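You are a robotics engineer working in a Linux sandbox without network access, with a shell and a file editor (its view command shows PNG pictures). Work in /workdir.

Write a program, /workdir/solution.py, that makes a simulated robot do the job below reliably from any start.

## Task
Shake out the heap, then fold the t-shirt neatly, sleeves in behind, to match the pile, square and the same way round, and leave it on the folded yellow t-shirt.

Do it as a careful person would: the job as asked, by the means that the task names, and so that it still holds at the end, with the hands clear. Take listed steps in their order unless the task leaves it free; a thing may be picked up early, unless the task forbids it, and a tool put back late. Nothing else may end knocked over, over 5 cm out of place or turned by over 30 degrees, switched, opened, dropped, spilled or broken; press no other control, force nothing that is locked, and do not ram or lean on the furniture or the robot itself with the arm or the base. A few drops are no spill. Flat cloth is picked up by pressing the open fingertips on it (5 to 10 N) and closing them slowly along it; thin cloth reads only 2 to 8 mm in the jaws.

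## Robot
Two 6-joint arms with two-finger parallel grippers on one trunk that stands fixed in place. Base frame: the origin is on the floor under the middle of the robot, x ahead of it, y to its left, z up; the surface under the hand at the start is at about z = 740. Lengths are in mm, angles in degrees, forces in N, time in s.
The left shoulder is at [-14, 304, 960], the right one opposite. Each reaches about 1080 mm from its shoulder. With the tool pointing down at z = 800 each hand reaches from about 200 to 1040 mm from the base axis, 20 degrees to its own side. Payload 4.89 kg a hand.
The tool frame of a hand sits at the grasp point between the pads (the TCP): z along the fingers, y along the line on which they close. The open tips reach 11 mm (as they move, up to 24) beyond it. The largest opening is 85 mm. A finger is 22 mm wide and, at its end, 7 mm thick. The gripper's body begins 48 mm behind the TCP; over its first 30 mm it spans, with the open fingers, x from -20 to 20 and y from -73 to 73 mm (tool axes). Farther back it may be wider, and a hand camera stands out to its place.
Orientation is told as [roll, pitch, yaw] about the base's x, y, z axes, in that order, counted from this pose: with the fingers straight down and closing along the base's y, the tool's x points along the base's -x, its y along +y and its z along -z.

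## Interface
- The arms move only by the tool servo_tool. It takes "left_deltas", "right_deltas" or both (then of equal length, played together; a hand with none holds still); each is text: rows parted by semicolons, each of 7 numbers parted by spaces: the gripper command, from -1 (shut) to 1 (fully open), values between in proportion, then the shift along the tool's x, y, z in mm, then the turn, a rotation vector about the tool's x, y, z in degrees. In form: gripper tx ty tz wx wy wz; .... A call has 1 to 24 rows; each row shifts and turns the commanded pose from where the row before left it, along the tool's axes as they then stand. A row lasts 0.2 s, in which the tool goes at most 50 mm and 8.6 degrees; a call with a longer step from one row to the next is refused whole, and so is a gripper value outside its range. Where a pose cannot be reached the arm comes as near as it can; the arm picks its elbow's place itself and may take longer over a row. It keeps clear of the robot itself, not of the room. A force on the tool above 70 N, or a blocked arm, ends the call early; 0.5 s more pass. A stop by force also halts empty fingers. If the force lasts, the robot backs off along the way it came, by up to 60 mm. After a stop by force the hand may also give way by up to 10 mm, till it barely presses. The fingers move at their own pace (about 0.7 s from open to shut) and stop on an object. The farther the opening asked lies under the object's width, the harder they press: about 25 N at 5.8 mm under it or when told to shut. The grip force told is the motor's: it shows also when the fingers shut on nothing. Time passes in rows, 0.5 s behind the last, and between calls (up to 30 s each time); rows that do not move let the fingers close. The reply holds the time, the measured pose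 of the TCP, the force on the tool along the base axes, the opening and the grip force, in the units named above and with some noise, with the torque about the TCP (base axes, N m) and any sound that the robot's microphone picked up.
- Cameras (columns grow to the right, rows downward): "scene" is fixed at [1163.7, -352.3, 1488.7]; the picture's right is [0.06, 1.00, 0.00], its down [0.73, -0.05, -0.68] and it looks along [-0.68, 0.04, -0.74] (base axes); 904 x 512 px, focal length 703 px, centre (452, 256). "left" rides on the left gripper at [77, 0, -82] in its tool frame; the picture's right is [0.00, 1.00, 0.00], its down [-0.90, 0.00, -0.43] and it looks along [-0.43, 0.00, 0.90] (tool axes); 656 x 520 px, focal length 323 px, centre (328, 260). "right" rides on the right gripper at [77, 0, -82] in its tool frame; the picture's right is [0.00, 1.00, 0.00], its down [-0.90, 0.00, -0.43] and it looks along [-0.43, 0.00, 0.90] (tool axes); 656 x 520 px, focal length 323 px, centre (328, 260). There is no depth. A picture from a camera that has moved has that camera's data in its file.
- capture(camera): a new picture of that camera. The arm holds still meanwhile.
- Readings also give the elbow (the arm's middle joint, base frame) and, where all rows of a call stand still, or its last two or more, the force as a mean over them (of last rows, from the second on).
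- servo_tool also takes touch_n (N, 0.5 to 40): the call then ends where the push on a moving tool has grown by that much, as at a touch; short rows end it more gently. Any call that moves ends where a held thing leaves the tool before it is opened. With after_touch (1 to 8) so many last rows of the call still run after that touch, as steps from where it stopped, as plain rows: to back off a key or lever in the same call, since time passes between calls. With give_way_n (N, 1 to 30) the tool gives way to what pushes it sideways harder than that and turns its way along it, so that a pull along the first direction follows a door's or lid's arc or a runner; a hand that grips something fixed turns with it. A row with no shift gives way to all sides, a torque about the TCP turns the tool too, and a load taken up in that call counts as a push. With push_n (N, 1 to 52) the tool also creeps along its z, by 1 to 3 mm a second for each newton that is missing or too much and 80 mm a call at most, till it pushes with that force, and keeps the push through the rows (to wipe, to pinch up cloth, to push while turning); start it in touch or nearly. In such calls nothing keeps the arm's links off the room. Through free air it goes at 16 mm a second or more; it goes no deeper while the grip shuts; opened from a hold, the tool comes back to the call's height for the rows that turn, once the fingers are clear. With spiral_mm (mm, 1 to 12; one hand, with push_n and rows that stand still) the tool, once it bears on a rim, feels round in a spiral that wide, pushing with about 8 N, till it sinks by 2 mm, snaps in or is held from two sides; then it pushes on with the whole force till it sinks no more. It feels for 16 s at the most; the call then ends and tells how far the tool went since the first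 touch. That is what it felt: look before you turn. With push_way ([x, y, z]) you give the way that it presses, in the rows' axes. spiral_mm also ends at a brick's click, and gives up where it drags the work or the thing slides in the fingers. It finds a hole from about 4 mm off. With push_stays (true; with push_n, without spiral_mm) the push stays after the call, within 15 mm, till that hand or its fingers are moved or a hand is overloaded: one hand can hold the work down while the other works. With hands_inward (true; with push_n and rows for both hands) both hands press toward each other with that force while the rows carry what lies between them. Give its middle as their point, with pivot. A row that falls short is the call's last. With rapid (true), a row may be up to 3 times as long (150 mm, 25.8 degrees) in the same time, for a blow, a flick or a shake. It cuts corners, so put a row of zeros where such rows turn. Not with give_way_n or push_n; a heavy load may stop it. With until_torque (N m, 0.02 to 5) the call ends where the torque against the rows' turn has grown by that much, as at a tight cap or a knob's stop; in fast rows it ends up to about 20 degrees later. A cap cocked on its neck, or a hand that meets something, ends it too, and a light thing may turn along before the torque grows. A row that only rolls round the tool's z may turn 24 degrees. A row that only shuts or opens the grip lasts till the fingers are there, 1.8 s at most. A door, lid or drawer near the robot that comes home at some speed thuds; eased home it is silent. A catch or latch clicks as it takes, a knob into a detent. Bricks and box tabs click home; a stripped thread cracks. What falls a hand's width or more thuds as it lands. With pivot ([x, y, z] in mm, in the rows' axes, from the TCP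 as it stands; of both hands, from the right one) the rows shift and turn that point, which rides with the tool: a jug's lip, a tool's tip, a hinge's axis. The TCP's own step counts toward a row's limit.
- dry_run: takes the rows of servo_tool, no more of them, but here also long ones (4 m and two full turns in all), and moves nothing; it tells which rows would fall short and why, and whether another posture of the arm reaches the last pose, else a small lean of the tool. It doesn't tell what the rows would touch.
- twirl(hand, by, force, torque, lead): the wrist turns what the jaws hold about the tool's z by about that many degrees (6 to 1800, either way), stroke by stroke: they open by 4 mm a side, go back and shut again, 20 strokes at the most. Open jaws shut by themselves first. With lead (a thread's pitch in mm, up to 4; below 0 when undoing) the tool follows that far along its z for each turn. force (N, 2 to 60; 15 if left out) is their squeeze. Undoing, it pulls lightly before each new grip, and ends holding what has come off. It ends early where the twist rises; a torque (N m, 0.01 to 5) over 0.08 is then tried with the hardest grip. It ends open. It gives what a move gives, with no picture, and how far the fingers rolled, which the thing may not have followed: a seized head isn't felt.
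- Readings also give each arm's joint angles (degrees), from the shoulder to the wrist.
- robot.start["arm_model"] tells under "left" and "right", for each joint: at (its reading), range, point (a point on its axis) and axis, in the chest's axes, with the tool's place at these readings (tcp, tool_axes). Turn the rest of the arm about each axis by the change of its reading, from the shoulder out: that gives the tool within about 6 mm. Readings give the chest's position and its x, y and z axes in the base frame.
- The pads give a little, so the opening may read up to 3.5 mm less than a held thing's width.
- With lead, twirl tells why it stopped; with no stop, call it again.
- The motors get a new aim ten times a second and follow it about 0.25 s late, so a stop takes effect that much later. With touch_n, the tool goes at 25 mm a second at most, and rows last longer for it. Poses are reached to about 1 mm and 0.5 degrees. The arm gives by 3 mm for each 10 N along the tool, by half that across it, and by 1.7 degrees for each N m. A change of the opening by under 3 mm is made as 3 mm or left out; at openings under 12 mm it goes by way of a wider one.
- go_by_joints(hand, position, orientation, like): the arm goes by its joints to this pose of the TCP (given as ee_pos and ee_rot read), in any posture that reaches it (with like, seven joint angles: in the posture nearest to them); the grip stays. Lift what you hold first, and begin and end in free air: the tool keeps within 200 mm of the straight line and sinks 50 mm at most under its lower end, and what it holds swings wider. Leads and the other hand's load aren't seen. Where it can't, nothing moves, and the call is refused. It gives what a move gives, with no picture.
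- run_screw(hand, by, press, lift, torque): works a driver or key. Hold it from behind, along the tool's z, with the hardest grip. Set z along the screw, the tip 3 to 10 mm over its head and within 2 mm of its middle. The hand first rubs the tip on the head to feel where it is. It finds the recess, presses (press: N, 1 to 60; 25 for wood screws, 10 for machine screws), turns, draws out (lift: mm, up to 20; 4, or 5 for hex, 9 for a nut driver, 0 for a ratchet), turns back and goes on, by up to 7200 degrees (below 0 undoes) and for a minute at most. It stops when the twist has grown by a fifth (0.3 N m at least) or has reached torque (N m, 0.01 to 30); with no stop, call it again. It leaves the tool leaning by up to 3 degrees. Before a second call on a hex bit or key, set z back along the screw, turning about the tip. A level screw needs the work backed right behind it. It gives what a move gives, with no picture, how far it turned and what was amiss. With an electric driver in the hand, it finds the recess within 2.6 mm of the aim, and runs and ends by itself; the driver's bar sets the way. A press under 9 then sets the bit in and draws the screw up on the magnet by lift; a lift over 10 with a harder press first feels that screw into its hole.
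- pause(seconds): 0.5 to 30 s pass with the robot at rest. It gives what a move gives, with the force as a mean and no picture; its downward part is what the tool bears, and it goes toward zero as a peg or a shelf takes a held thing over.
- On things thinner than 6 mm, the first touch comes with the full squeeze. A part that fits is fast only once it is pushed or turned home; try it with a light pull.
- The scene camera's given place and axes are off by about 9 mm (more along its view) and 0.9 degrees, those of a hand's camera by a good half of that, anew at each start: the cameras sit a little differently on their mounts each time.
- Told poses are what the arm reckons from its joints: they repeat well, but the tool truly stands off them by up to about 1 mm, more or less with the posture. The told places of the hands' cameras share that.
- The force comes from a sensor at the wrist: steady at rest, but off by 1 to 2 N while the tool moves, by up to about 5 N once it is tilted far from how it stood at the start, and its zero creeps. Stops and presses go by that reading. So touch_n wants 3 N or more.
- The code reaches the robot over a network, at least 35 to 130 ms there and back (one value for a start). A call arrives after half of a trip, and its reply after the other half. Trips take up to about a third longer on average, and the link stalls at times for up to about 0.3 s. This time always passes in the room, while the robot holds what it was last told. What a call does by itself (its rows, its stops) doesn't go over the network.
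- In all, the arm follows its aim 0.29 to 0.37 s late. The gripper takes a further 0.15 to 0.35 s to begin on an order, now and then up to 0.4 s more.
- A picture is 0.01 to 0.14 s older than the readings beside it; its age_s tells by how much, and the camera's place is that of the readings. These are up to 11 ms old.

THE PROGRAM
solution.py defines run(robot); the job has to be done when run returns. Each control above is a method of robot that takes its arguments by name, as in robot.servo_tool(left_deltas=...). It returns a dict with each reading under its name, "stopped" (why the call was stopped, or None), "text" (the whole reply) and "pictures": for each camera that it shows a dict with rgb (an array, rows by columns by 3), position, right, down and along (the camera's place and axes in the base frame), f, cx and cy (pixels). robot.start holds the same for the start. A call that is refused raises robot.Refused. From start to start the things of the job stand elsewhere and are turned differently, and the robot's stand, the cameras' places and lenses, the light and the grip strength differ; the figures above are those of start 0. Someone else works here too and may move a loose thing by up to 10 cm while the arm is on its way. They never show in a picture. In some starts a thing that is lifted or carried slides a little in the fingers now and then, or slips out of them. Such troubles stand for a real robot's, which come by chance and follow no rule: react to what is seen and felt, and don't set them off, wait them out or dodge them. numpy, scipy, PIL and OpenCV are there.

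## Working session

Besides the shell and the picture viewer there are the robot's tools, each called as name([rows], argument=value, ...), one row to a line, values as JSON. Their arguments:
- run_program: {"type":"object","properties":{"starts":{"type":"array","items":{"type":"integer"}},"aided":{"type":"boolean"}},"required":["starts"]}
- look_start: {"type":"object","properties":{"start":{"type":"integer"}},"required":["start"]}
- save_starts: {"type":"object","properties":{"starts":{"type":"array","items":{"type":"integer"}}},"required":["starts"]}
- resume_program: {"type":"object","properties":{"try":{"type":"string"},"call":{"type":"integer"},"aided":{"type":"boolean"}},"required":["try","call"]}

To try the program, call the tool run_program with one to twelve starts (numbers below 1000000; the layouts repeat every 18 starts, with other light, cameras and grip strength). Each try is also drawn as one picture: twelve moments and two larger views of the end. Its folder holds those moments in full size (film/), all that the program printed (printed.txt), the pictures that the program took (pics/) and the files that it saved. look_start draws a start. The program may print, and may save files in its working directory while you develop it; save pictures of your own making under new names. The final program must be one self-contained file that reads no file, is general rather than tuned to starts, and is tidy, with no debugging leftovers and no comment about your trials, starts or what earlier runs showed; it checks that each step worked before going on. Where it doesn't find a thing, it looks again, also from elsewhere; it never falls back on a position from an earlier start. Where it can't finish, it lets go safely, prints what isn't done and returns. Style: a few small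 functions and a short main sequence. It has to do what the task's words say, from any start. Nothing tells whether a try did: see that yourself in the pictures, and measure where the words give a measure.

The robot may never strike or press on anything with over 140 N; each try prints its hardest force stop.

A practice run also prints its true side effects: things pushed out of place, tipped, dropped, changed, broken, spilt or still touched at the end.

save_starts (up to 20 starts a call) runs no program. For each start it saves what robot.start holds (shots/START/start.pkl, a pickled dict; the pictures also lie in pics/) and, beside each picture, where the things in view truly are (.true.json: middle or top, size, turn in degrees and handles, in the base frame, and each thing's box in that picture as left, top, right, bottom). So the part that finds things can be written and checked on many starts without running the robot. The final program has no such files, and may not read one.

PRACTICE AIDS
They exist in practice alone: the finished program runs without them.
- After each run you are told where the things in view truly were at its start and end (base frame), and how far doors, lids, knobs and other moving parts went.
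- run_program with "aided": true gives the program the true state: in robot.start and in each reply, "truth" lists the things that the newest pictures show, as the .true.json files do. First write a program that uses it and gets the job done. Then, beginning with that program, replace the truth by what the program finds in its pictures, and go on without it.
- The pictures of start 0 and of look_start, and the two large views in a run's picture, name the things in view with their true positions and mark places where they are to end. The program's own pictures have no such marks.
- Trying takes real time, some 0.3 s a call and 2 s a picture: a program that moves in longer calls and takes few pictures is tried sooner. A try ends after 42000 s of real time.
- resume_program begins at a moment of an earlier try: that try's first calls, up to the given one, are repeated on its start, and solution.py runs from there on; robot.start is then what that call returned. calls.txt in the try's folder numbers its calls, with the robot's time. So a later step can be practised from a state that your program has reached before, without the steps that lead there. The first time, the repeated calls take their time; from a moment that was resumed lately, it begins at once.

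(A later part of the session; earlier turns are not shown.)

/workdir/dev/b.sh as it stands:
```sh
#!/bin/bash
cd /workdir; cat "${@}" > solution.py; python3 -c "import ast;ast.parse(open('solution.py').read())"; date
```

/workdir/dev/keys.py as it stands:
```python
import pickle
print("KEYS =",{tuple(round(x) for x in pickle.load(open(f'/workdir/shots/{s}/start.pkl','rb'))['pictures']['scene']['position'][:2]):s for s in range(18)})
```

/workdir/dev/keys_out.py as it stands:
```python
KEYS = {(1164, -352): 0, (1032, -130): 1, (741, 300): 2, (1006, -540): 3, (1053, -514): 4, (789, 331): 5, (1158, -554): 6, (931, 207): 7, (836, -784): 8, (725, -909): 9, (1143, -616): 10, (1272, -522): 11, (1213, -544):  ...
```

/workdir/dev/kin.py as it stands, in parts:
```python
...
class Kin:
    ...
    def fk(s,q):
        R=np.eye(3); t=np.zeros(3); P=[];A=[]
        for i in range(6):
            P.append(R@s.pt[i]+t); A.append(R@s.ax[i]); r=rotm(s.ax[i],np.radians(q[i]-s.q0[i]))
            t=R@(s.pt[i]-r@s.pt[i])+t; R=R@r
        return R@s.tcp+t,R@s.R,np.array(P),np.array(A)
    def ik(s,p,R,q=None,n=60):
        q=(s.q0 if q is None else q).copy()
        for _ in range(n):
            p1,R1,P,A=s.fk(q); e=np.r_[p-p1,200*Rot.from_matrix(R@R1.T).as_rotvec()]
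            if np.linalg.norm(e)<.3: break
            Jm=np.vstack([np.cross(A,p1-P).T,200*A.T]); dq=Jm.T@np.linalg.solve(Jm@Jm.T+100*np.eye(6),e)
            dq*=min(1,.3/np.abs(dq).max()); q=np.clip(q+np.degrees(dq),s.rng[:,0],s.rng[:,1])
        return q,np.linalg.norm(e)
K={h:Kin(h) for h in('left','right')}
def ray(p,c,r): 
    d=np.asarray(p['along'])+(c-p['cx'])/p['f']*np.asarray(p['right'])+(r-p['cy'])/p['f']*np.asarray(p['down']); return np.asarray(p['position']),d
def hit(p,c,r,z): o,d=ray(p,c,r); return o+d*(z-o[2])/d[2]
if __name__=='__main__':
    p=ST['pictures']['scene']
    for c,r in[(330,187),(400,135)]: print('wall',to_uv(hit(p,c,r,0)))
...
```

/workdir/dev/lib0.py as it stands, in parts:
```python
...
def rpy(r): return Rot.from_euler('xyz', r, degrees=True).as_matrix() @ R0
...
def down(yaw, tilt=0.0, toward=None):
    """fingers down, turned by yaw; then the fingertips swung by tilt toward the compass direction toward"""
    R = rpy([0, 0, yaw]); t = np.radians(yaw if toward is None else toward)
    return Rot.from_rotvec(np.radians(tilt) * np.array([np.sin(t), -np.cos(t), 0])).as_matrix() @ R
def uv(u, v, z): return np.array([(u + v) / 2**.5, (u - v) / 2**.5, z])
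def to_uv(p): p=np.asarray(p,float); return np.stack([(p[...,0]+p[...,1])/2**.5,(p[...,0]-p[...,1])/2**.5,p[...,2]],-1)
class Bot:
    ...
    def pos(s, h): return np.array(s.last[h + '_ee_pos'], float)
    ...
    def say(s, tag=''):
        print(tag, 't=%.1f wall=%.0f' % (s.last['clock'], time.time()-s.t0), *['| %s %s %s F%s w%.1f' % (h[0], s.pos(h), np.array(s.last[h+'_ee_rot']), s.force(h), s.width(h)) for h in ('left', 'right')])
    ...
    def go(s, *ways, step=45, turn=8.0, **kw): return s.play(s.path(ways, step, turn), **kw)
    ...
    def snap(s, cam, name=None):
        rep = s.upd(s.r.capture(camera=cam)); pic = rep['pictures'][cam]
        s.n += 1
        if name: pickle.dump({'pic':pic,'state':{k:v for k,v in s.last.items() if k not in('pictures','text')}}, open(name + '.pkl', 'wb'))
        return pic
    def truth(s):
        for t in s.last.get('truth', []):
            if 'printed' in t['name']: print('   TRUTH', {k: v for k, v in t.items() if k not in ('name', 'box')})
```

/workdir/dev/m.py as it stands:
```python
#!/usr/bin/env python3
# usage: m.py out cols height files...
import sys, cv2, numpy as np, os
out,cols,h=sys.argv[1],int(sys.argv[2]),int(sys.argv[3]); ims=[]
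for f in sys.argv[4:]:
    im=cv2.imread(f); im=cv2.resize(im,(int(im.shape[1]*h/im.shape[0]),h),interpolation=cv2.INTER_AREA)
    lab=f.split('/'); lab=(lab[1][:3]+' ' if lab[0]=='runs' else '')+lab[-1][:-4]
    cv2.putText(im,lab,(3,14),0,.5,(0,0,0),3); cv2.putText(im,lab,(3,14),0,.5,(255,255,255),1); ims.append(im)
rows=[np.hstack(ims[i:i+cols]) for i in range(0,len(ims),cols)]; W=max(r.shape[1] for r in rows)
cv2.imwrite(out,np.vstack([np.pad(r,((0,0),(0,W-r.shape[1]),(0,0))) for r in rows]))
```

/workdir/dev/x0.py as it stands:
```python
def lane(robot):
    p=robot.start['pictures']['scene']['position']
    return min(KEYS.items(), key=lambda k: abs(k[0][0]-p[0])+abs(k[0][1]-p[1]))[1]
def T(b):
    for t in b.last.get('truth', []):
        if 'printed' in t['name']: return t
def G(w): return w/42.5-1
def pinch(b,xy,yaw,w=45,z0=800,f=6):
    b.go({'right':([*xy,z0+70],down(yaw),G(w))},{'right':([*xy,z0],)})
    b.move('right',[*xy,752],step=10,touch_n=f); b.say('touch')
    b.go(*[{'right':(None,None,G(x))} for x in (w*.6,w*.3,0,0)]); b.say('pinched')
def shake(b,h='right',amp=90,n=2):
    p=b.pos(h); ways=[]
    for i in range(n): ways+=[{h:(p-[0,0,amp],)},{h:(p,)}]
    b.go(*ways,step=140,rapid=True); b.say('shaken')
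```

```bash
cd /workdir; ls runs/004_start0/pics/*.png runs/004_start4/pics/*.png; cat > dev/crop.py <<'E'
#!/usr/bin/env python3
# crop the yellow thing: out cols size files ; rotate 180 for left
import sys, cv2, numpy as np
out,cols,h=sys.argv[1],int(sys.argv[2]),int(sys.argv[3]); ims=[]
for f in sys.argv[4:]:
    im=cv2.imread(f)
    if 'left' in f: im=im[::-1,::-1].copy()
    hsv=cv2.cvtColor(cv2.GaussianBlur(im,(0,0),1.5),cv2.COLOR_BGR2HSV); m=((hsv[...,0]>14)&(hsv[...,0]<27)&(hsv[...,1]>140)&(hsv[...,2]>60)).astype(np.uint8)
    m=cv2.morphologyEx(m,cv2.MORPH_OPEN,np.ones((5,5)))
    n,l,st,c=cv2.connectedComponentsWithStats(m); k=1+np.argmax(st[1:,4]); x,y,w,hh=st[k,:4]; s=int(max(w,hh)*1.2)+10
    im=cv2.getRectSubPix(im,(s,s),(x+w/2,y+hh/2)); im=cv2.resize(im,(h,h),interpolation=cv2.INTER_CUBIC)
    lab=f.split('/'); lab=(lab[1]+' ' if lab[0]=='runs' else '')+lab[-1][:-4]
    cv2.putText(im,lab,(3,14),0,.45,(0,0,0),3); cv2.putText(im,lab,(3,14),0,.45,(255,255,255),1); ims.append(im)
rows=[np.hstack(ims[i:i+cols]) for i in range(0,len(ims),cols)]; W=max(r.shape[1] for r in rows)
cv2.imwrite(out,np.vstack([np.pad(r,((0,0),(0,W-r.shape[1]),(0,0))) for r in rows]))
E
chmod +x dev/crop.py; head -12 runs/004_start0/printed.txt | cut -c1-400; cat runs/004_start0/calls.txt
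```

```text
runs/004_start0/pics/000_left.png
runs/004_start0/pics/000_right.png
runs/004_start0/pics/000_scene.png
runs/004_start0/pics/008_left.png
runs/004_start0/pics/011_left.png
runs/004_start0/pics/013_left.png
runs/004_start0/pics/014_right.png
runs/004_start0/pics/015_scene.png
runs/004_start0/pics/017_left.png
runs/004_start0/pics/021_scene.png
runs/004_start0/pics/022_left.png
runs/004_start0/pics/023_right.png
runs/004_start4/pics/000_left.png
runs/004_start4/pics/000_right.png
runs/004_start4/pics/000_scene.png
runs/004_start4/pics/008_left.png
runs/004_start4/pics/011_left.png
runs/004_start4/pics/013_left.png
runs/004_start4/pics/014_right.png
runs/004_start4/pics/015_scene.png
runs/004_start4/pics/017_left.png
runs/004_start4/pics/021_scene.png
runs/004_start4/pics/022_left.png
runs/004_start4/pics/023_right.png
lane 0
STOPPED stopped in row 5 (right hand): the force on the tool changed by as much as was asked; the commanded pose now lies on the row's line, as far along as the tool got
touch t=8.2 wall=45 | l [ 360.7 -176.5 1000.5] [ -0.5 -68.  -57.6] F[ 1.8  0.4 -1.1] w85.1 | r [ 614.  -445.9  765.9] [   0.1    0.3 -115.3] F[-0.3  0.   2.5] w45.1
pinched t=12.1 wall=112 | l [ 360.7 -176.4 1000.5] [ -0.5 -68.  -57.6] F[ 1.8  0.5 -0.9] w85.1 | r [ 613.7 -446.5  768. ] [   0.4    0.5 -115.2] F[ 0.8 -0.5  7.1] w4.8
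up t=15.9 wall=175 | l [ 360.9 -176.6 1000.5] [ -0.5 -68.  -57.6] F[ 1.9 -0.1 -0.8] w85.1 | r [ 497.3 -493.4 1397.2] [ -0.3   0.1 -45.2] F[-0.2 -0.4 -1. ] w3.8
   TRUTH {'centre': [510.0, -520.0, 1224.0], 'corners': [[433.0, -512.0, 1263.0], [482.0, -588.0, 1172.0], [599.0, -547.0, 1078.0], [551.0, -437.0, 1226.0]], 'top_z': 1388.0, 'own_corners': [[540.0, -435.0, 1225.0], [515.0, -475.0, 1277.0], [493.0, -489.0, 1376.0], [566.0, -564.0, 994.0]], 'lies_open': 0.12, 'neck': [502.0, -458.0, 1161.0]}
shaken t=17.4 wall=206 | l [ 360.8 -176.6 1000.5] [ -0.5 -68.  -57.6] F[ 1.7 -0.2 -0.5] w85.1 | r [ 498.1 -494.6 1396.8] [ -0.3   0.1 -45.2] F[ 0.4  0.3 -0.8] w3.8
   TRUTH {'centre': [514.0, -519.0, 1221.0], 'corners': [[438.0, -508.0, 1260.0], [486.0, -583.0, 1166.0], [610.0, -550.0, 1086.0], [544.0, -432.0, 1227.0]], 'top_z': 1388.0, 'own_corners': [[537.0, -431.0, 1220.0], [515.0, -476.0, 1275.0], [494.0, -489.0, 1376.0], [581.0, -561.0, 990.0]], 'lies_open': 0.11, 'neck': [504.0, -460.0, 1158.0]}
   TRUTH {'centre': [514.0, -518.0, 1222.0], 'corners': [[437.0, -508.0, 1260.0], [486.0, -582.0, 1166.0], [611.0, -541.0, 1086.0], [548.0, -433.0, 1227.0]], 'top_z': 1389.0, 'own_corners': [[540.0, -432.0, 1221.0], [516.0, -476.0, 1275.0], [493.0, -489.0, 1376.0], [582.0, -553.0, 991.0]], 'lies_open': 0.11, 'neck': [506.0, -462.0, 1159.0]}
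target 3 [ 582. -554. 1003.]
left closed t=24.5 wall=308 | l [ 571.3 -535.7 1013.4] [ -0.1 -62.1 -59.8] F[ 1.8 -0.1 -0.7] w1.6 | r [ 497.5 -494.2 1397.6] [ -0.3   0.1 -45.2] F[ 0.2  0.2 -1.1] w3.8
dist 393.41877179412774
1 2.9 s servo_tool
2 5.8 s servo_tool
3 8.2 s servo_tool
4 12.1 s servo_tool
5 15.9 s servo_tool
6 15.9 s capture
7 17.4 s servo_tool
8 17.5 s capture
9 19.1 s pause
10 19.1 s capture
11 19.2 s capture
12 19.2 s capture
13 22.2 s servo_tool
14 22.2 s capture
15 24.5 s servo_tool
16 26.6 s servo_tool
17 26.7 s capture
18 26.7 s capture
19 26.8 s capture
```

View /workdir/runs/004_start0/film.png

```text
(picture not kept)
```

```bash
cd /workdir; dev/crop.py dev/v.png 4 380 runs/004_start{0,1,2,4}/pics/013_left.png runs/004_start{0,2,4}/pics/021_scene.png runs/004_start1/pics/$(ls runs/004_start1/pics | grep right.png | tail -1) 2>&1 || ls runs/004_start1/pics; dev/m.py dev/v2.png 3 400 runs/004_start0/pics/{013_left,017_left,022_left}.png runs/004_start4/pics/{013_left,017_left,022_left}.png
```

```text
[ WARN:0@0.091] global loadsave.cpp:275 findDecoder imread_('runs/004_start1/pics/013_left.png'): can't open/read file: check file path/integrity
Traceback (most recent call last):
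  File "/workdir/dev/crop.py", line 7, in <module>
    if 'left' in f: im=im[::-1,::-1].copy()
                       ~~^^^^^^^^^^^
TypeError: 'NoneType' object is not subscriptable
000_left.json
000_left.png
000_right.json
000_right.png
000_scene.json
000_scene.png
006_left.json
006_left.png
009_left.json
009_left.png
011_left.json
011_left.png
012_right.json
012_right.png
013_scene.json
013_scene.png
018_right.json
018_right.png
```

View /workdir/dev/v2.png

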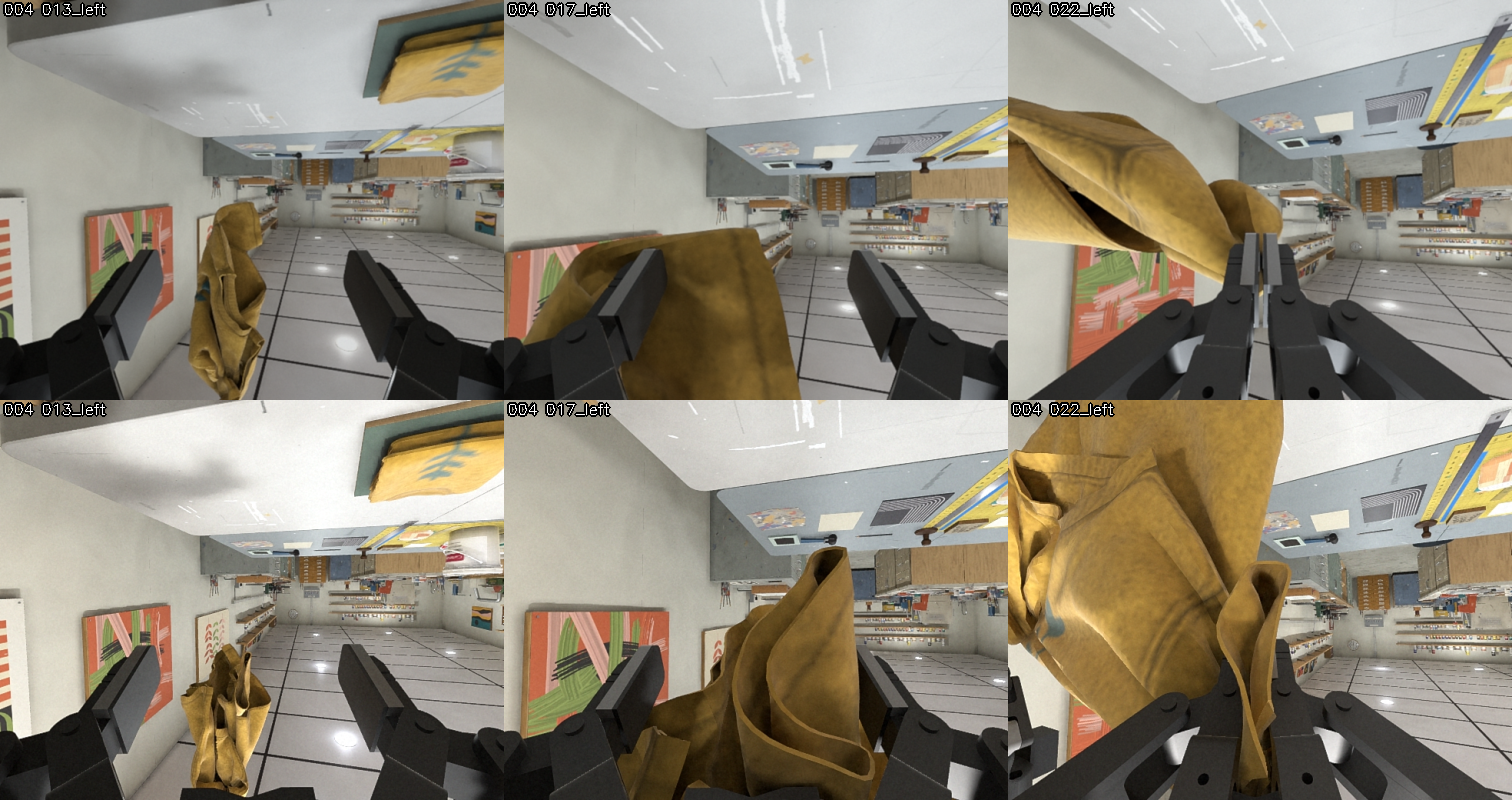

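```bash
cd /workdir; cat > dev/t1.py <<'E'
exec(open('/workdir/dev/kin.py').read())
def chk(h,seq,q=None):
    k=K[h]; q=k.q0.copy() if q is None else q; p,R,_,_=k.fk(q)
    for P,Q in seq:
        rv=Rot.from_matrix(R.T@Q).as_rotvec(); worst=0
        for a in np.linspace(0,1,12)[1:]:
            q,e=k.ik(p+(P-p)*a,R@Rot.from_rotvec(rv*a).as_matrix(),q); worst=max(worst,e)
        p,R=P,Q; print(h,to_uv(P),'q',q,'err %.1f'%worst,'elbow',to_uv(k.fk(q)[2][2]))
    return q
if __name__=='__main__':
  chk('right',[(uv(-200,700,1200),down(-45)),(uv(-300,720,1100),down(45,55)),(uv(-100,680,900),down(45,55)),(uv(0,680,880),down(45,55)),(uv(-250,680,1300),down(45,55))])
  chk('right',[(uv(-200,700,1200),down(-45)),(uv(-300,720,1100),down(-135,55,45)),(uv(-100,680,900),down(-135,55,45)),(uv(0,680,880),down(-135,55,45)),(uv(-250,680,1300),down(-135,55,45))])
  chk('left',[(uv(200,700,1200),down(-70,60)),(uv(30,680,1400),down(-60,85)),(uv(200,700,1300),down(-60,70)),(uv(200,650,800),down(-60,45))])
E
python3 dev/t1.py | tail -14
cat > dev/e3.py <<'E'
def run(robot):
    b = Bot(robot); L=0 if b.pos('right')[0]<400 else 4; print('lane',L)
    b.go({'right':(None,None,1)},{'right':(uv(-280,720,1300),down(-90)),'left':(uv(30,680,1400),down(-60,85))},{'right':(uv(-330,720,1100),down(-135,80,45))}); b.say('hang')
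    b.snap('right','hangA'); b.truth()
    shake(b,'left',amp=120); b.snap('right','hangB'); b.truth(); b.snap('scene','hangBs')
    oc=np.array(T(b)['own_corners']); j=2 if L==0 else int(np.argmin(oc[:2,2]))
    q=oc[j]+[0,0,12]; R=down(-135,60,45); print('target',j,q)
    b.go({'right':(q-R[:,2]*120,R,1)},{'right':(q+R[:,2]*5,)}); b.snap('right')
    b.go({'right':(None,None,-1),'n':2}); b.say('closed')
    d=np.linalg.norm(b.pos('left')-b.pos('right')); print('dist',d)
    b.go({'left':(uv(230,680,1300),down(-70,70)),'right':(uv(230-d+10,680,1300),down(-135,30,45))}); b.say('spread'); b.snap('scene','spread'); b.truth(); b.snap('left'); b.snap('right')
E
dev/b.sh dev/lib0.py dev/keys_out.py dev/x0.py dev/e3.py
```

```text
right [-200.  700. 1200.] q [-57.9 -19.8  97.7  77.9  90.  -13. ] err 0.0 elbow [-215.4  200.6 1359.9]
right [-300.  720. 1100.] q [ -94.9   -2.9  103.4   53.    58.1 -154.2] err 0.0 elbow [-233.8  331.1 1384.5]
right [-100.  680.  900.] q [ -75.3   -4.4  141.4  101.2   45.  -135.5] err 0.0 elbow [-232.1  314.8 1383.8]
right [  0. 680. 880.] q [ -58.5    2.5  146.   130.1   37.2 -112.6] err 0.3 elbow [-252.   358.9 1384.6]
right [-250.  680. 1300.] q [ -94.6   -9.2   79.4   22.7   58.  -154. ] err 0.1 elbow [-198.1  300.6 1379.5]
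right [-200.  700. 1200.] q [-57.9 -19.8  97.7  77.9  90.  -13. ] err 0.0 elbow [-215.4  200.6 1359.9]
right [-300.  720. 1100.] q [-94.9  -2.9 103.4  53.   58.1  25.8] err 0.0 elbow [-233.8  331.1 1384.5]
right [-100.  680.  900.] q [-75.3  -4.4 141.3 101.2  45.   44.5] err 0.0 elbow [-232.1  314.9 1383.8]
right [  0. 680. 880.] q [-58.5   2.5 146.  130.1  37.2  67.3] err 0.3 elbow [-252.   359.  1384.6]
right [-250.  680. 1300.] q [-94.6  -9.2  79.4  22.7  58.   26. ] err 0.1 elbow [-198.1  300.6 1379.5]
left [ 200.  700. 1200.] q [ 38.7  46.2  46.1 148.3  63.3 -16.9] err 0.0 elbow [ 366.    51.1 1254.2]
left [  30.  680. 1400.] q [ 54.   55.3  17.  157.2  84.   -0.5] err 0.1 elbow [ 277.8   89.5 1202. ]
left [ 200.  700. 1300.] q [ 40.8  44.9  41.  154.8  72.   -6.8] err 0.3 elbow [ 354.4   45.  1261.3]
left [200. 650. 800.] q [ 42.   60.9  71.5 176.   77.4 -13. ] err 0.0 elbow [ 352.1  116.7 1166.8]
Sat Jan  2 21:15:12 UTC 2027
```

resume_program(try="004_start0", call=19, aided=true)

```text
start 0: the program ran to its end; ended at 47 s after 12 calls; force stops 0; side effects: kid tee is still touched; picture: runs/005_start0/film.png
truly, at the start (base frame, mm): yellow pile top [809.0, -281.0, 791.0], turned -128.0 degrees; yellow printed t-shirt middle [572.0, -533.0, 770.0], its own corners (two of the hem, then the upper outer ends) [[627.0, -577.0, 742.0], [584.0, -543.0, 741.0], [618.0, -435.0, 741.0], [561.0, -629.0, 741.0]], the middle of its top edge [529.0, -453.0, 744.0], 20% lying open; folded yellow t-shirt middle [802.0, -282.0, 780.0], turned -127.0 degrees
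truly, at the end (base frame, mm): yellow pile top [809.0, -281.0, 791.0], turned -128.0 degrees; yellow printed t-shirt middle [512.0, -468.0, 1179.0], its own corners (two of the hem, then the upper outer ends) [[662.0, -402.0, 990.0], [391.0, -548.0, 976.0], [339.0, -621.0, 1295.0], [668.0, -344.0, 1282.0]], the middle of its top edge [464.0, -426.0, 1217.0], 24% lying open
lane 0
hang t=32.1 wall=57 | l [ 500.9 -458.9 1400.1] [  1.3 -85.  -61.6] F[ 2.2 -0.4 -1.4] w1.6 | r [ 275.9 -741.9 1099.4] [   0.1   80.4 -134.9] F[-0.9 -0.9  1.5] w84.8
   TRUTH {'centre': [502.0, -499.0, 1166.0], 'corners': [[418.0, -451.0, 1149.0], [460.0, -584.0, 1057.0], [536.0, -568.0, 953.0], [547.0, -426.0, 1032.0]], 'top_z': 1421.0, 'own_corners': [[442.0, -476.0, 1108.0], [528.0, -558.0, 942.0], [479.0, -535.0, 972.0], [536.0, -487.0, 1401.0]], 'lies_open': 0.13, 'neck': [433.0, -478.0, 1209.0]}
shaken t=34.1 wall=78 | l [ 500.9 -458.8 1400.3] [  1.5 -85.  -61.7] F[ 2.  -0.5 -1.6] w1.6 | r [ 276.1 -742.  1099.2] [   0.2   80.2 -134.8] F[-0.2 -1.1  1.4] w84.8
   TRUTH {'centre': [507.0, -485.0, 1165.0], 'corners': [[424.0, -440.0, 1150.0], [465.0, -561.0, 1058.0], [563.0, -530.0, 942.0], [549.0, -404.0, 1032.0]], 'top_z': 1421.0, 'own_corners': [[445.0, -461.0, 1109.0], [552.0, -528.0, 940.0], [490.0, -513.0, 970.0], [536.0, -486.0, 1401.0]], 'lies_open': 0.12, 'neck': [441.0, -474.0, 1208.0]}
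target 2 [ 489. -517.  982.]
closed t=44.1 wall=192 | l [ 501.1 -459.2 1399.7] [  1.4 -85.  -61.6] F[ 2.1 -0.8 -1.5] w1.6 | r [ 491.8 -514.1  979.7] [  -0.5   59.9 -135.4] F[ 0.2 -1.   1. ] w3.8
dist 423.6749933616569
spread t=46.6 wall=232 | l [ 643.6 -317.6 1300.5] [ -0.4 -69.9 -69.6] F[ 1.9 -0.7 -1.5] w1.6 | r [ 350.3 -609.8 1298.9] [   0.5   30.1 -135. ] F[ 0.4 -0.6 -0.4] w3.8
   TRUTH {'centre': [510.0, -465.0, 1179.0], 'corners': [[339.0, -621.0, 1295.0], [344.0, -621.0, 1285.0], [679.0, -343.0, 1309.0], [576.0, -325.0, 996.0]], 'top_z': 1317.0, 'own_corners': [[587.0, -326.0, 993.0], [393.0, -554.0, 976.0], [339.0, -621.0, 1295.0], [668.0, -344.0, 1282.0]], 'lies_open': 0.24, 'neck': [463.0, -423.0, 1220.0]}
```

resume_program(try="004_start4", call=19, aided=true)

```text
start 4: the program ran to its end; ended at 47 s after 12 calls; force stops 0; side effects: kid tee is still touched; picture: runs/006_start4/film.png
truly, at the start (base frame, mm): yellow pile top [811.0, -295.0, 791.0], turned -128.0 degrees; yellow printed t-shirt middle [602.0, -528.0, 770.0], its own corners (two of the hem, then the upper outer ends) [[546.0, -483.0, 742.0], [590.0, -518.0, 741.0], [556.0, -625.0, 741.0], [613.0, -432.0, 741.0]], the middle of its top edge [644.0, -608.0, 744.0], 20% lying open
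truly, at the end (base frame, mm): yellow pile top [811.0, -295.0, 791.0], turned -128.0 degrees; yellow printed t-shirt middle [549.0, -405.0, 1207.0], its own corners (two of the hem, then the upper outer ends) [[503.0, -444.0, 973.0], [614.0, -349.0, 1103.0], [646.0, -317.0, 1257.0], [407.0, -554.0, 1281.0]], the middle of its top edge [545.0, -392.0, 1173.0], 20% lying open
lane 4
hang t=37.7 wall=107 | l [ 502.7 -457.9 1401.2] [ -1.1 -85.1 -59.1] F[-0.7  2.6 -1.1] w2.4 | r [ 275.2 -742.4 1100.1] [  -0.8   80.1 -135.9] F[-0.4  1.  -0.7] w85.2
   TRUTH {'centre': [481.0, -477.0, 1241.0], 'corners': [[452.0, -416.0, 1103.0], [446.0, -562.0, 1128.0], [514.0, -548.0, 1198.0], [529.0, -440.0, 1193.0]], 'top_z': 1428.0, 'own_corners': [[511.0, -431.0, 1032.0], [556.0, -495.0, 1219.0], [510.0, -466.0, 1359.0], [444.0, -479.0, 1030.0]], 'lies_open': 0.1, 'neck': [526.0, -472.0, 1237.0]}
shaken t=39.7 wall=157 | l [ 502.3 -458.1 1401.2] [ -0.9 -85.1 -59.2] F[-0.9  2.1 -0.8] w2.4 | r [ 275.3 -742.6 1099.9] [  -0.7   80.  -135.8] F[ 0.1  1.  -0.8] w85.2
   TRUTH {'centre': [475.0, -469.0, 1239.0], 'corners': [[438.0, -415.0, 1109.0], [440.0, -549.0, 1125.0], [500.0, -541.0, 1188.0], [507.0, -420.0, 1201.0]], 'top_z': 1428.0, 'own_corners': [[475.0, -407.0, 1032.0], [544.0, -490.0, 1207.0], [510.0, -466.0, 1359.0], [438.0, -469.0, 1030.0]], 'lies_open': 0.09, 'neck': [519.0, -467.0, 1234.0]}
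target 0 [ 473. -408. 1044.]
closed t=44.9 wall=292 | l [ 502.8 -458.  1400.8] [ -0.8 -85.1 -59.3] F[-1.3  2.4 -0.9] w2.4 | r [ 476.  -405.6 1041.2] [   0.    59.7 -135.2] F[-0.6  1.2 -1.3] w1.9
dist 364.3846319481654
spread t=47.1 wall=353 | l [ 644.1 -318.8 1300. ] [ -0.4 -70.2 -69.9] F[-1.3  1.8 -0.1] w2.4 | r [ 392.5 -569.3 1299.4] [   0.    30.3 -135. ] F[-0.3  1.8 -1.6] w1.9
   TRUTH {'centre': [550.0, -404.0, 1207.0], 'corners': [[395.0, -553.0, 1260.0], [401.0, -562.0, 1274.0], [656.0, -354.0, 1300.0], [629.0, -269.0, 1302.0]], 'top_z': 1337.0, 'own_corners': [[511.0, -446.0, 972.0], [611.0, -339.0, 1105.0], [646.0, -317.0, 1257.0], [407.0, -554.0, 1281.0]], 'lies_open': 0.19, 'neck': [546.0, -392.0, 1173.0]}
```

```bash
cd /workdir; ls -la --time-style=full-iso runs
```

```text
total 40
drwxr-xr-x 10 agent agent 4096 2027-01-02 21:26:51.361056510 +0000 .
drwxr-xr-x  7 agent agent 4096 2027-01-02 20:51:25.738811590 +0000 ..
drwxr-xr-x  3 agent agent 4096 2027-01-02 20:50:38.432977092 +0000 002_start17
drwxr-xr-x  4 agent agent 4096 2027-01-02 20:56:10.312989222 +0000 003_start17
drwxr-xr-x  4 agent agent 4096 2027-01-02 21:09:12.537017811 +0000 004_start0
drwxr-xr-x  4 agent agent 4096 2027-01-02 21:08:10.409015540 +0000 004_start1
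drwxr-xr-x  4 agent agent 4096 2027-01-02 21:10:43.765021146 +0000 004_start2
drwxr-xr-x  4 agent agent 4096 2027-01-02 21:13:37.057027479 +0000 004_start4
drwxr-xr-x  4 agent agent 4096 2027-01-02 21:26:18.941055325 +0000 005_start0
drwxr-xr-x  4 agent agent 4096 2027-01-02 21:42:32.089090893 +0000 006_start4
```

```bash
cd /workdir; ls runs/005_start0/pics/*.png | xargs -n1 basename | tr '\n' ' '; cat runs/005_start0/calls.txt | tail -14; dev/m.py dev/v2.png 3 400 $(ls runs/005_start0/pics/*.png | tail -7 | grep -v xx) $(ls runs/006_start4/pics/*.png | tail -7 | sed -n '2p;5p')
```

```text
024_right.png 027_right.png 029_right.png 030_scene.png 032_right.png 036_scene.png 037_left.png 038_right.png 18 26.7 s capture
19 26.8 s capture
20 32.1 s servo_tool
21 32.1 s capture
22 34.1 s servo_tool
23 34.1 s capture
24 34.2 s capture
25 37.3 s servo_tool
26 37.4 s capture
27 44.1 s servo_tool
28 46.6 s servo_tool
29 46.8 s capture
30 46.9 s capture
31 46.9 s capture
```

View /workdir/dev/v2.png

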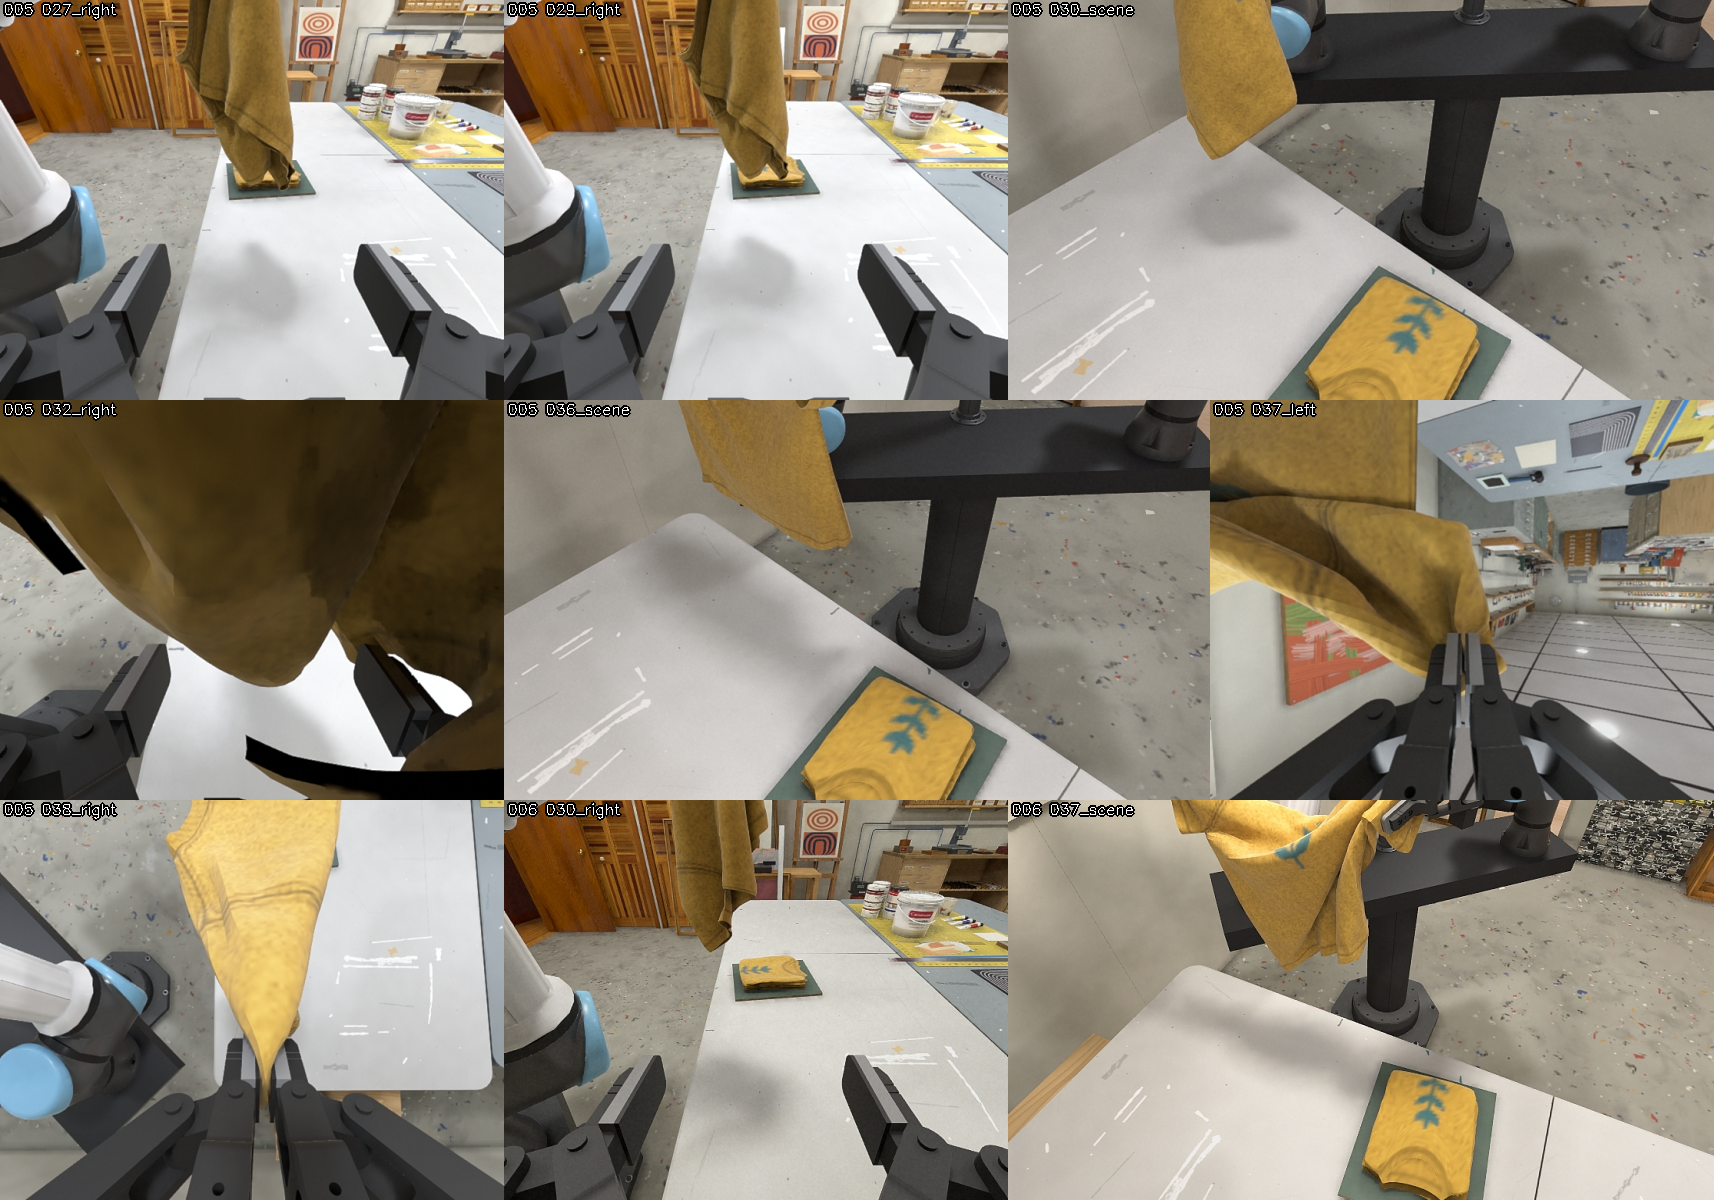

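```bash
cd /workdir; cat > dev/t2.py <<'E'
exec(open('/workdir/dev/kin.py').read())
def project(p,P):
    d=P-np.asarray(p['position']); z=d@np.asarray(p['along']); z=np.where(z>1,z,np.nan)
    return np.stack([p['cx']+p['f']*(d@np.asarray(p['right']))/z, p['cy']+p['f']*(d@np.asarray(p['down']))/z],-1)
S=4.; us=np.arange(700,-450,-S); vs=np.arange(1400,450,-S); V,U=np.meshgrid(vs,us,indexing='ij')
G=np.stack([(U+V)/2**.5,(U-V)/2**.5,U*0+740],-1); ims=[]
for s in range(18):
    d=pickle.load(open(f'shots/{s}/start.pkl','rb')); out=np.zeros(U.shape+(3,),np.uint8)
    for c in('scene','left','right'):
        p=d['pictures'][c]; q=np.nan_to_num(project(p,G),nan=-9).astype(np.float32)
        im=cv2.remap(p['rgb'],q[...,0],q[...,1],cv2.INTER_LINEAR); ok=(q[...,0]>0)&(q[...,0]<p['rgb'].shape[1]-1)&(q[...,1]>0)&(q[...,1]<(310 if c!='scene' else 511))
        out[ok]=im[ok]
    out[int((1400-587)/S),::3]=(255,0,0); out[::3,int((700+335)/S)]=(255,0,0); out[int((1400-1295)/S),::3]=(255,0,0)
    cv2.putText(out,str(s),(5,20),0,.7,(255,0,0),2); ims.append(out)
cv2.imwrite('dev/v.png',np.vstack([np.hstack(ims[i:i+6]) for i in(0,6,12)])[:,:,::-1])
E
python3 dev/t2.py
```

```text
wall [-821.1   77.5    0. ]
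wall [-841.3 -259.6    0. ]
table [-337.4 1005.3  740. ]
table [-334.2  623.1  740. ]
table [-275.2  585.1  740. ]
table [645.1 591.5 740. ]
745 0 [450, 520, 600, 640, 660]
745 30 [580, 650, 710, 750, 770]
745 45 [620, 680, 740, 780, 800]
745 60 [630, 680, 750, 790, 800]
745 75 [600, 660, 730, 770, 780]
745 90 [550, 620, 680, 730, 740]
745 110 [440, 510, 590, 640, 660]
800 0 [440, 520, 590, 640, 660]
800 30 [590, 650, 710, 750, 770]
800 45 [630, 680, 750, 790, 800]
800 60 [640, 700, 760, 800, 810]
800 75 [620, 680, 740, 780, 800]
800 90 [580, 640, 710, 750, 760]
800 110 [480, 550, 620, 670, 690]
900 0 [420, 500, 580, 620, 640]
900 30 [580, 640, 710, 750, 760]
900 45 [630, 690, 750, 790, 800]
900 60 [650, 710, 770, 810, 820]
900 75 [640, 700, 760, 800, 820]
900 90 [610, 670, 730, 770, 790]
900 110 [530, 590, 660, 700, 720]
1100 0 [0, 410, 500, 550, 570]
1100 30 [520, 580, 650, 700, 710]
1100 45 [580, 650, 710, 750, 770]
1100 60 [630, 690, 750, 790, 800]
1100 75 [640, 700, 760, 800, 820]
1100 90 [630, 690, 750, 790, 800]
1100 110 [570, 630, 700, 740, 760]
1300 0 [0, 0, 0, 0, 420]
1300 30 [0, 450, 530, 580, 600]
1300 45 [470, 540, 610, 660, 680]
1300 60 [540, 600, 670, 720, 730]
1300 75 [580, 640, 710, 750, 760]
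1300 90 [590, 650, 710, 750, 770]
1300 110 [550, 610, 680, 720, 740]
1400 0 [0, 0, 0, 0, 0]
1400 30 [0, 0, 430, 490, 510]
1400 45 [0, 450, 530, 580, 600]
1400 60 [460, 530, 610, 650, 670]
1400 75 [520, 590, 660, 700, 720]
1400 90 [540, 600, 670, 710, 730]
1400 110 [520, 580, 650, 700, 710]
1450 0 [0, 0, 0, 0, 0]
1450 30 [0, 0, 0, 430, 450]
1450 45 [0, 0, 480, 530, 550]
1450 60 [410, 490, 570, 610, 630]
1450 75 [480, 550, 620, 670, 690]
1450 90 [510, 580, 650, 690, 710]
1450 110 [490, 560, 630, 680, 690]
```

View /workdir/dev/v.png

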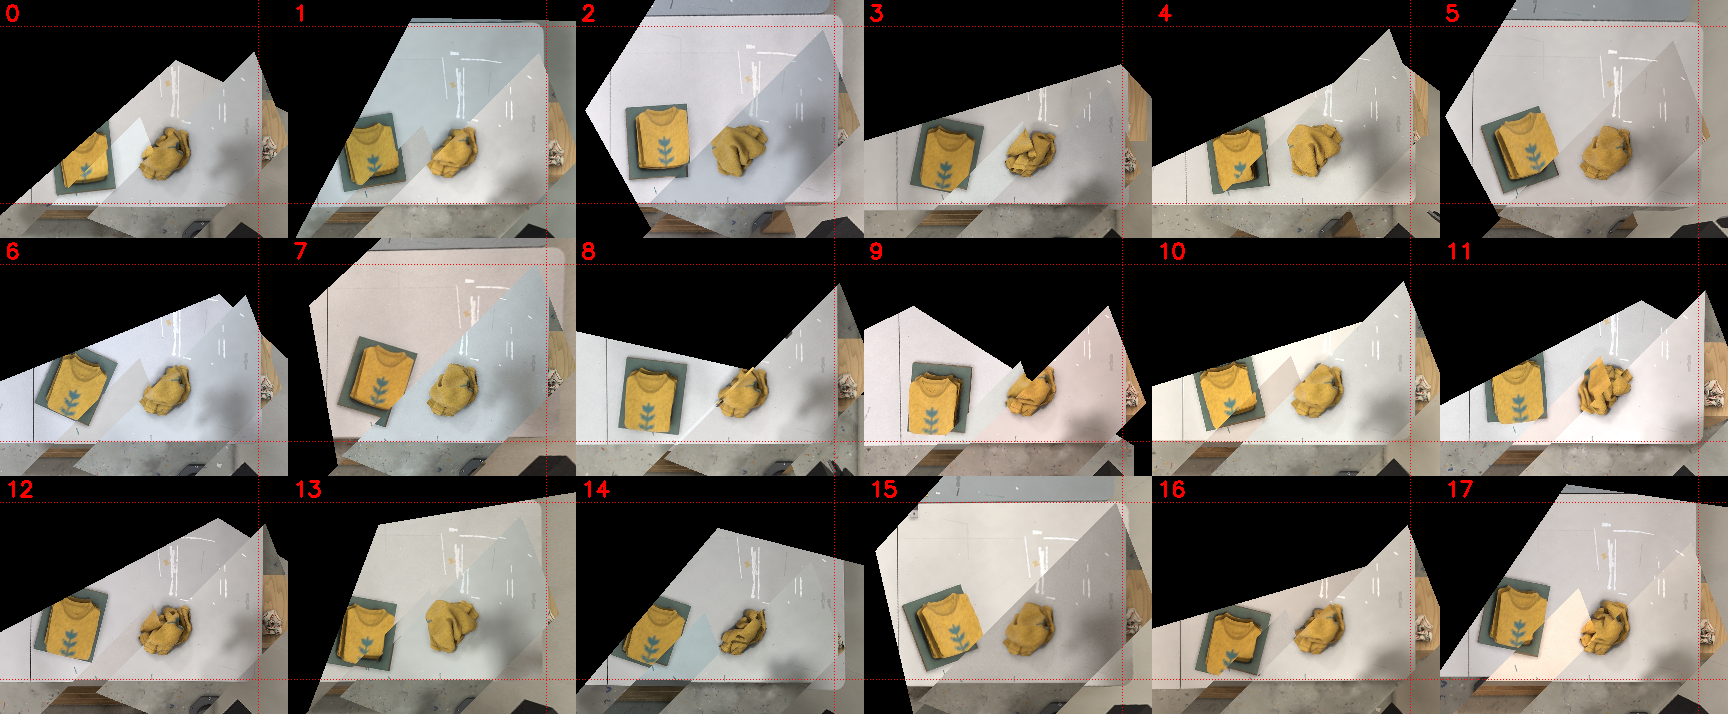

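```bash
cd /workdir; sed -i "s/^if __name__=='__main__':/if False:/" dev/kin.py; cat > dev/t3.py <<'E'
exec(open('/workdir/dev/kin.py').read())
import json
for s in range(18):
    d=pickle.load(open(f'shots/{s}/start.pkl','rb')); o=[]
    for h in('left','right'):
        p=d['pictures'][h]; R=rpy(d[h+'_ee_rot']); o+=[R.T@(p['position']-np.array(d[h+'_ee_pos'])), np.round(100*R.T@p['along']), p['f'],p['rgb'].shape[:2]]
    p=d['pictures']['right']; t=json.load(open(f'shots/{s}/pics/000_right.true.json'))['things']; bx=[x for x in t if 'printed' in x['name']][0]['box']
    c=p['rgb'][(bx[1]+bx[3])//2-15:(bx[1]+bx[3])//2+15,(bx[0]+bx[2])//2-15:(bx[0]+bx[2])//2+15].reshape(-1,3).mean(0); w=p['rgb'][bx[3]+15:bx[3]+30,bx[0]:bx[0]+30].reshape(-1,3).mean(0)
    print(s,*o,c,w)
E
python3 dev/t3.py; cat runs/005_start0/calls.txt | sed -n 25,28p; cat runs/005_start0/pics/032_right.json
```

```text
0 [ 76.8   0.9 -81.6] [-43.   0.  90.] 323.0 (520, 656) [ 77.4  -0.9 -82.8] [-43.  -0.  90.] 323.0 (520, 656) [174.4 140.6  67.9] [195.2 196.5 197.7]
1 [ 76.3   0.7 -81.2] [-43.   0.  90.] 323.0 (520, 656) [ 77.   -0.9 -83. ] [-43.   0.  90.] 323.0 (520, 656) [198.4 158.4  74.6] [222.5 222.1 219. ]
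2 [ 76.7   0.9 -81.6] [-43.  -0.  90.] 323.0 (520, 656) [ 77.3  -0.9 -82.7] [-43.  -0.  90.] 323.0 (520, 656) [125.5  99.9  51.5] [187.2 192.  200.2]
3 [ 76.6   0.6 -81.4] [-43.   0.  90.] 323.0 (520, 656) [ 77.2  -0.8 -83.1] [-43.   0.  90.] 323.0 (520, 656) [173.7 136.8  64.3] [186.5 184.3 183.2]
4 [ 76.5   0.9 -81.7] [-43.   0.  90.] 323.0 (520, 656) [ 77.3  -0.9 -83.2] [-43.   0.  90.] 323.0 (520, 656) [168.5 131.3  61.7] [212.5 210.5 201.4]
5 [ 76.6   0.5 -81.2] [-43.   0.  90.] 323.0 (520, 656) [ 77.5  -0.8 -82.9] [-43.  -0.  90.] 323.0 (520, 656) [172.7 131.9  60.7] [197.8 190.2 185.4]
6 [ 76.8   0.9 -81.4] [-43.   0.  90.] 323.0 (520, 656) [ 77.1  -0.7 -83.1] [-43.  -0.  90.] 323.0 (520, 656) [186.4 154.5  77.6] [210.2 218.1 227.3]
7 [ 76.7   0.7 -81.6] [-43.   0.  90.] 323.0 (520, 656) [ 77.3  -0.5 -82.8] [-43.   0.  90.] 323.0 (520, 656) [172.8 144.6  71.1] [198.5 207.9 211.1]
8 [ 76.4   0.9 -81.1] [-43.   0.  90.] 323.0 (520, 656) [ 77.3  -0.4 -83. ] [-43.   0.  90.] 323.0 (520, 656) [204.8 163.8  79. ] [211.7 210.5 209. ]
9 [ 76.7   0.7 -81.3] [-43.  -0.  90.] 323.0 (520, 656) [ 77.2  -0.8 -83.2] [-43.  -0.  90.] 323.0 (520, 656) [211.7 155.2  72.4] [238.3 220.1 214.8]
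10 [ 76.7   0.6 -81.4] [-43.   0.  90.] 323.0 (520, 656) [ 77.4  -0.8 -83.1] [-43.  -0.  90.] 323.0 (520, 656) [209.1 166.9  76.5] [236.  236.  229.4]
11 [ 76.8   0.5 -81.4] [-43.   0.  90.] 323.0 (520, 656) [ 77.   -1.  -82.6] [-43.   0.  90.] 323.0 (520, 656) [181.9 138.9  69. ] [254.7 253.8 252.1]
12 [ 76.7   0.8 -81.5] [-43.  -0.  90.] 323.0 (520, 656) [ 77.1  -0.9 -83. ] [-43.  -0.  90.] 323.0 (520, 656) [191.8 151.   72.1] [212.  208.3 205.8]
13 [ 76.5   0.3 -81.4] [-43.   0.  90.] 323.0 (520, 656) [ 77.6  -0.8 -82.8] [-43.  -0.  90.] 323.0 (520, 656) [152.9 123.4  57.8] [197.1 201.5 195.1]
14 [ 76.6   0.6 -81.4] [-43.   0.  90.] 323.0 (520, 656) [ 77.4  -1.  -82.8] [-43.  -0.  90.] 323.0 (520, 656) [174.2 141.3  65.3] [56.4 56.2 53.6]
15 [ 76.5   1.  -81.6] [-43.  -0.  90.] 323.0 (520, 656) [ 77.3  -0.9 -82.7] [-43.  -0.  90.] 323.0 (520, 656) [163.1 125.3  55.7] [185.  178.9 171.4]
16 [ 76.8   0.9 -81.7] [-43.  -0.  90.] 323.0 (520, 656) [ 77.5  -0.9 -82.8] [-43.  -0.  90.] 323.0 (520, 656) [200.7 154.   68.7] [225.5 217.6 206.3]
17 [ 76.4   0.7 -81.6] [-43.  -0.  90.] 323.0 (520, 656) [ 77.   -1.1 -82.8] [-43.  -0.  90.] 323.0 (520, 656) [203.7 155.9  70.7] [235.8 226.4 217.6]
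25 37.3 s servo_tool
26 37.4 s capture
27 44.1 s servo_tool
28 46.6 s servo_tool
{"position": [468.0, -538.2, 1088.2], "right": [0.7068, -0.7074, -0.0036], "down": [-0.585, -0.5816, -0.5652], "along": [0.3977, 0.4016, -0.8249], "f": 323.0, "cx": 328.0, "cy": 260.0, "age_s": 0.041}
```

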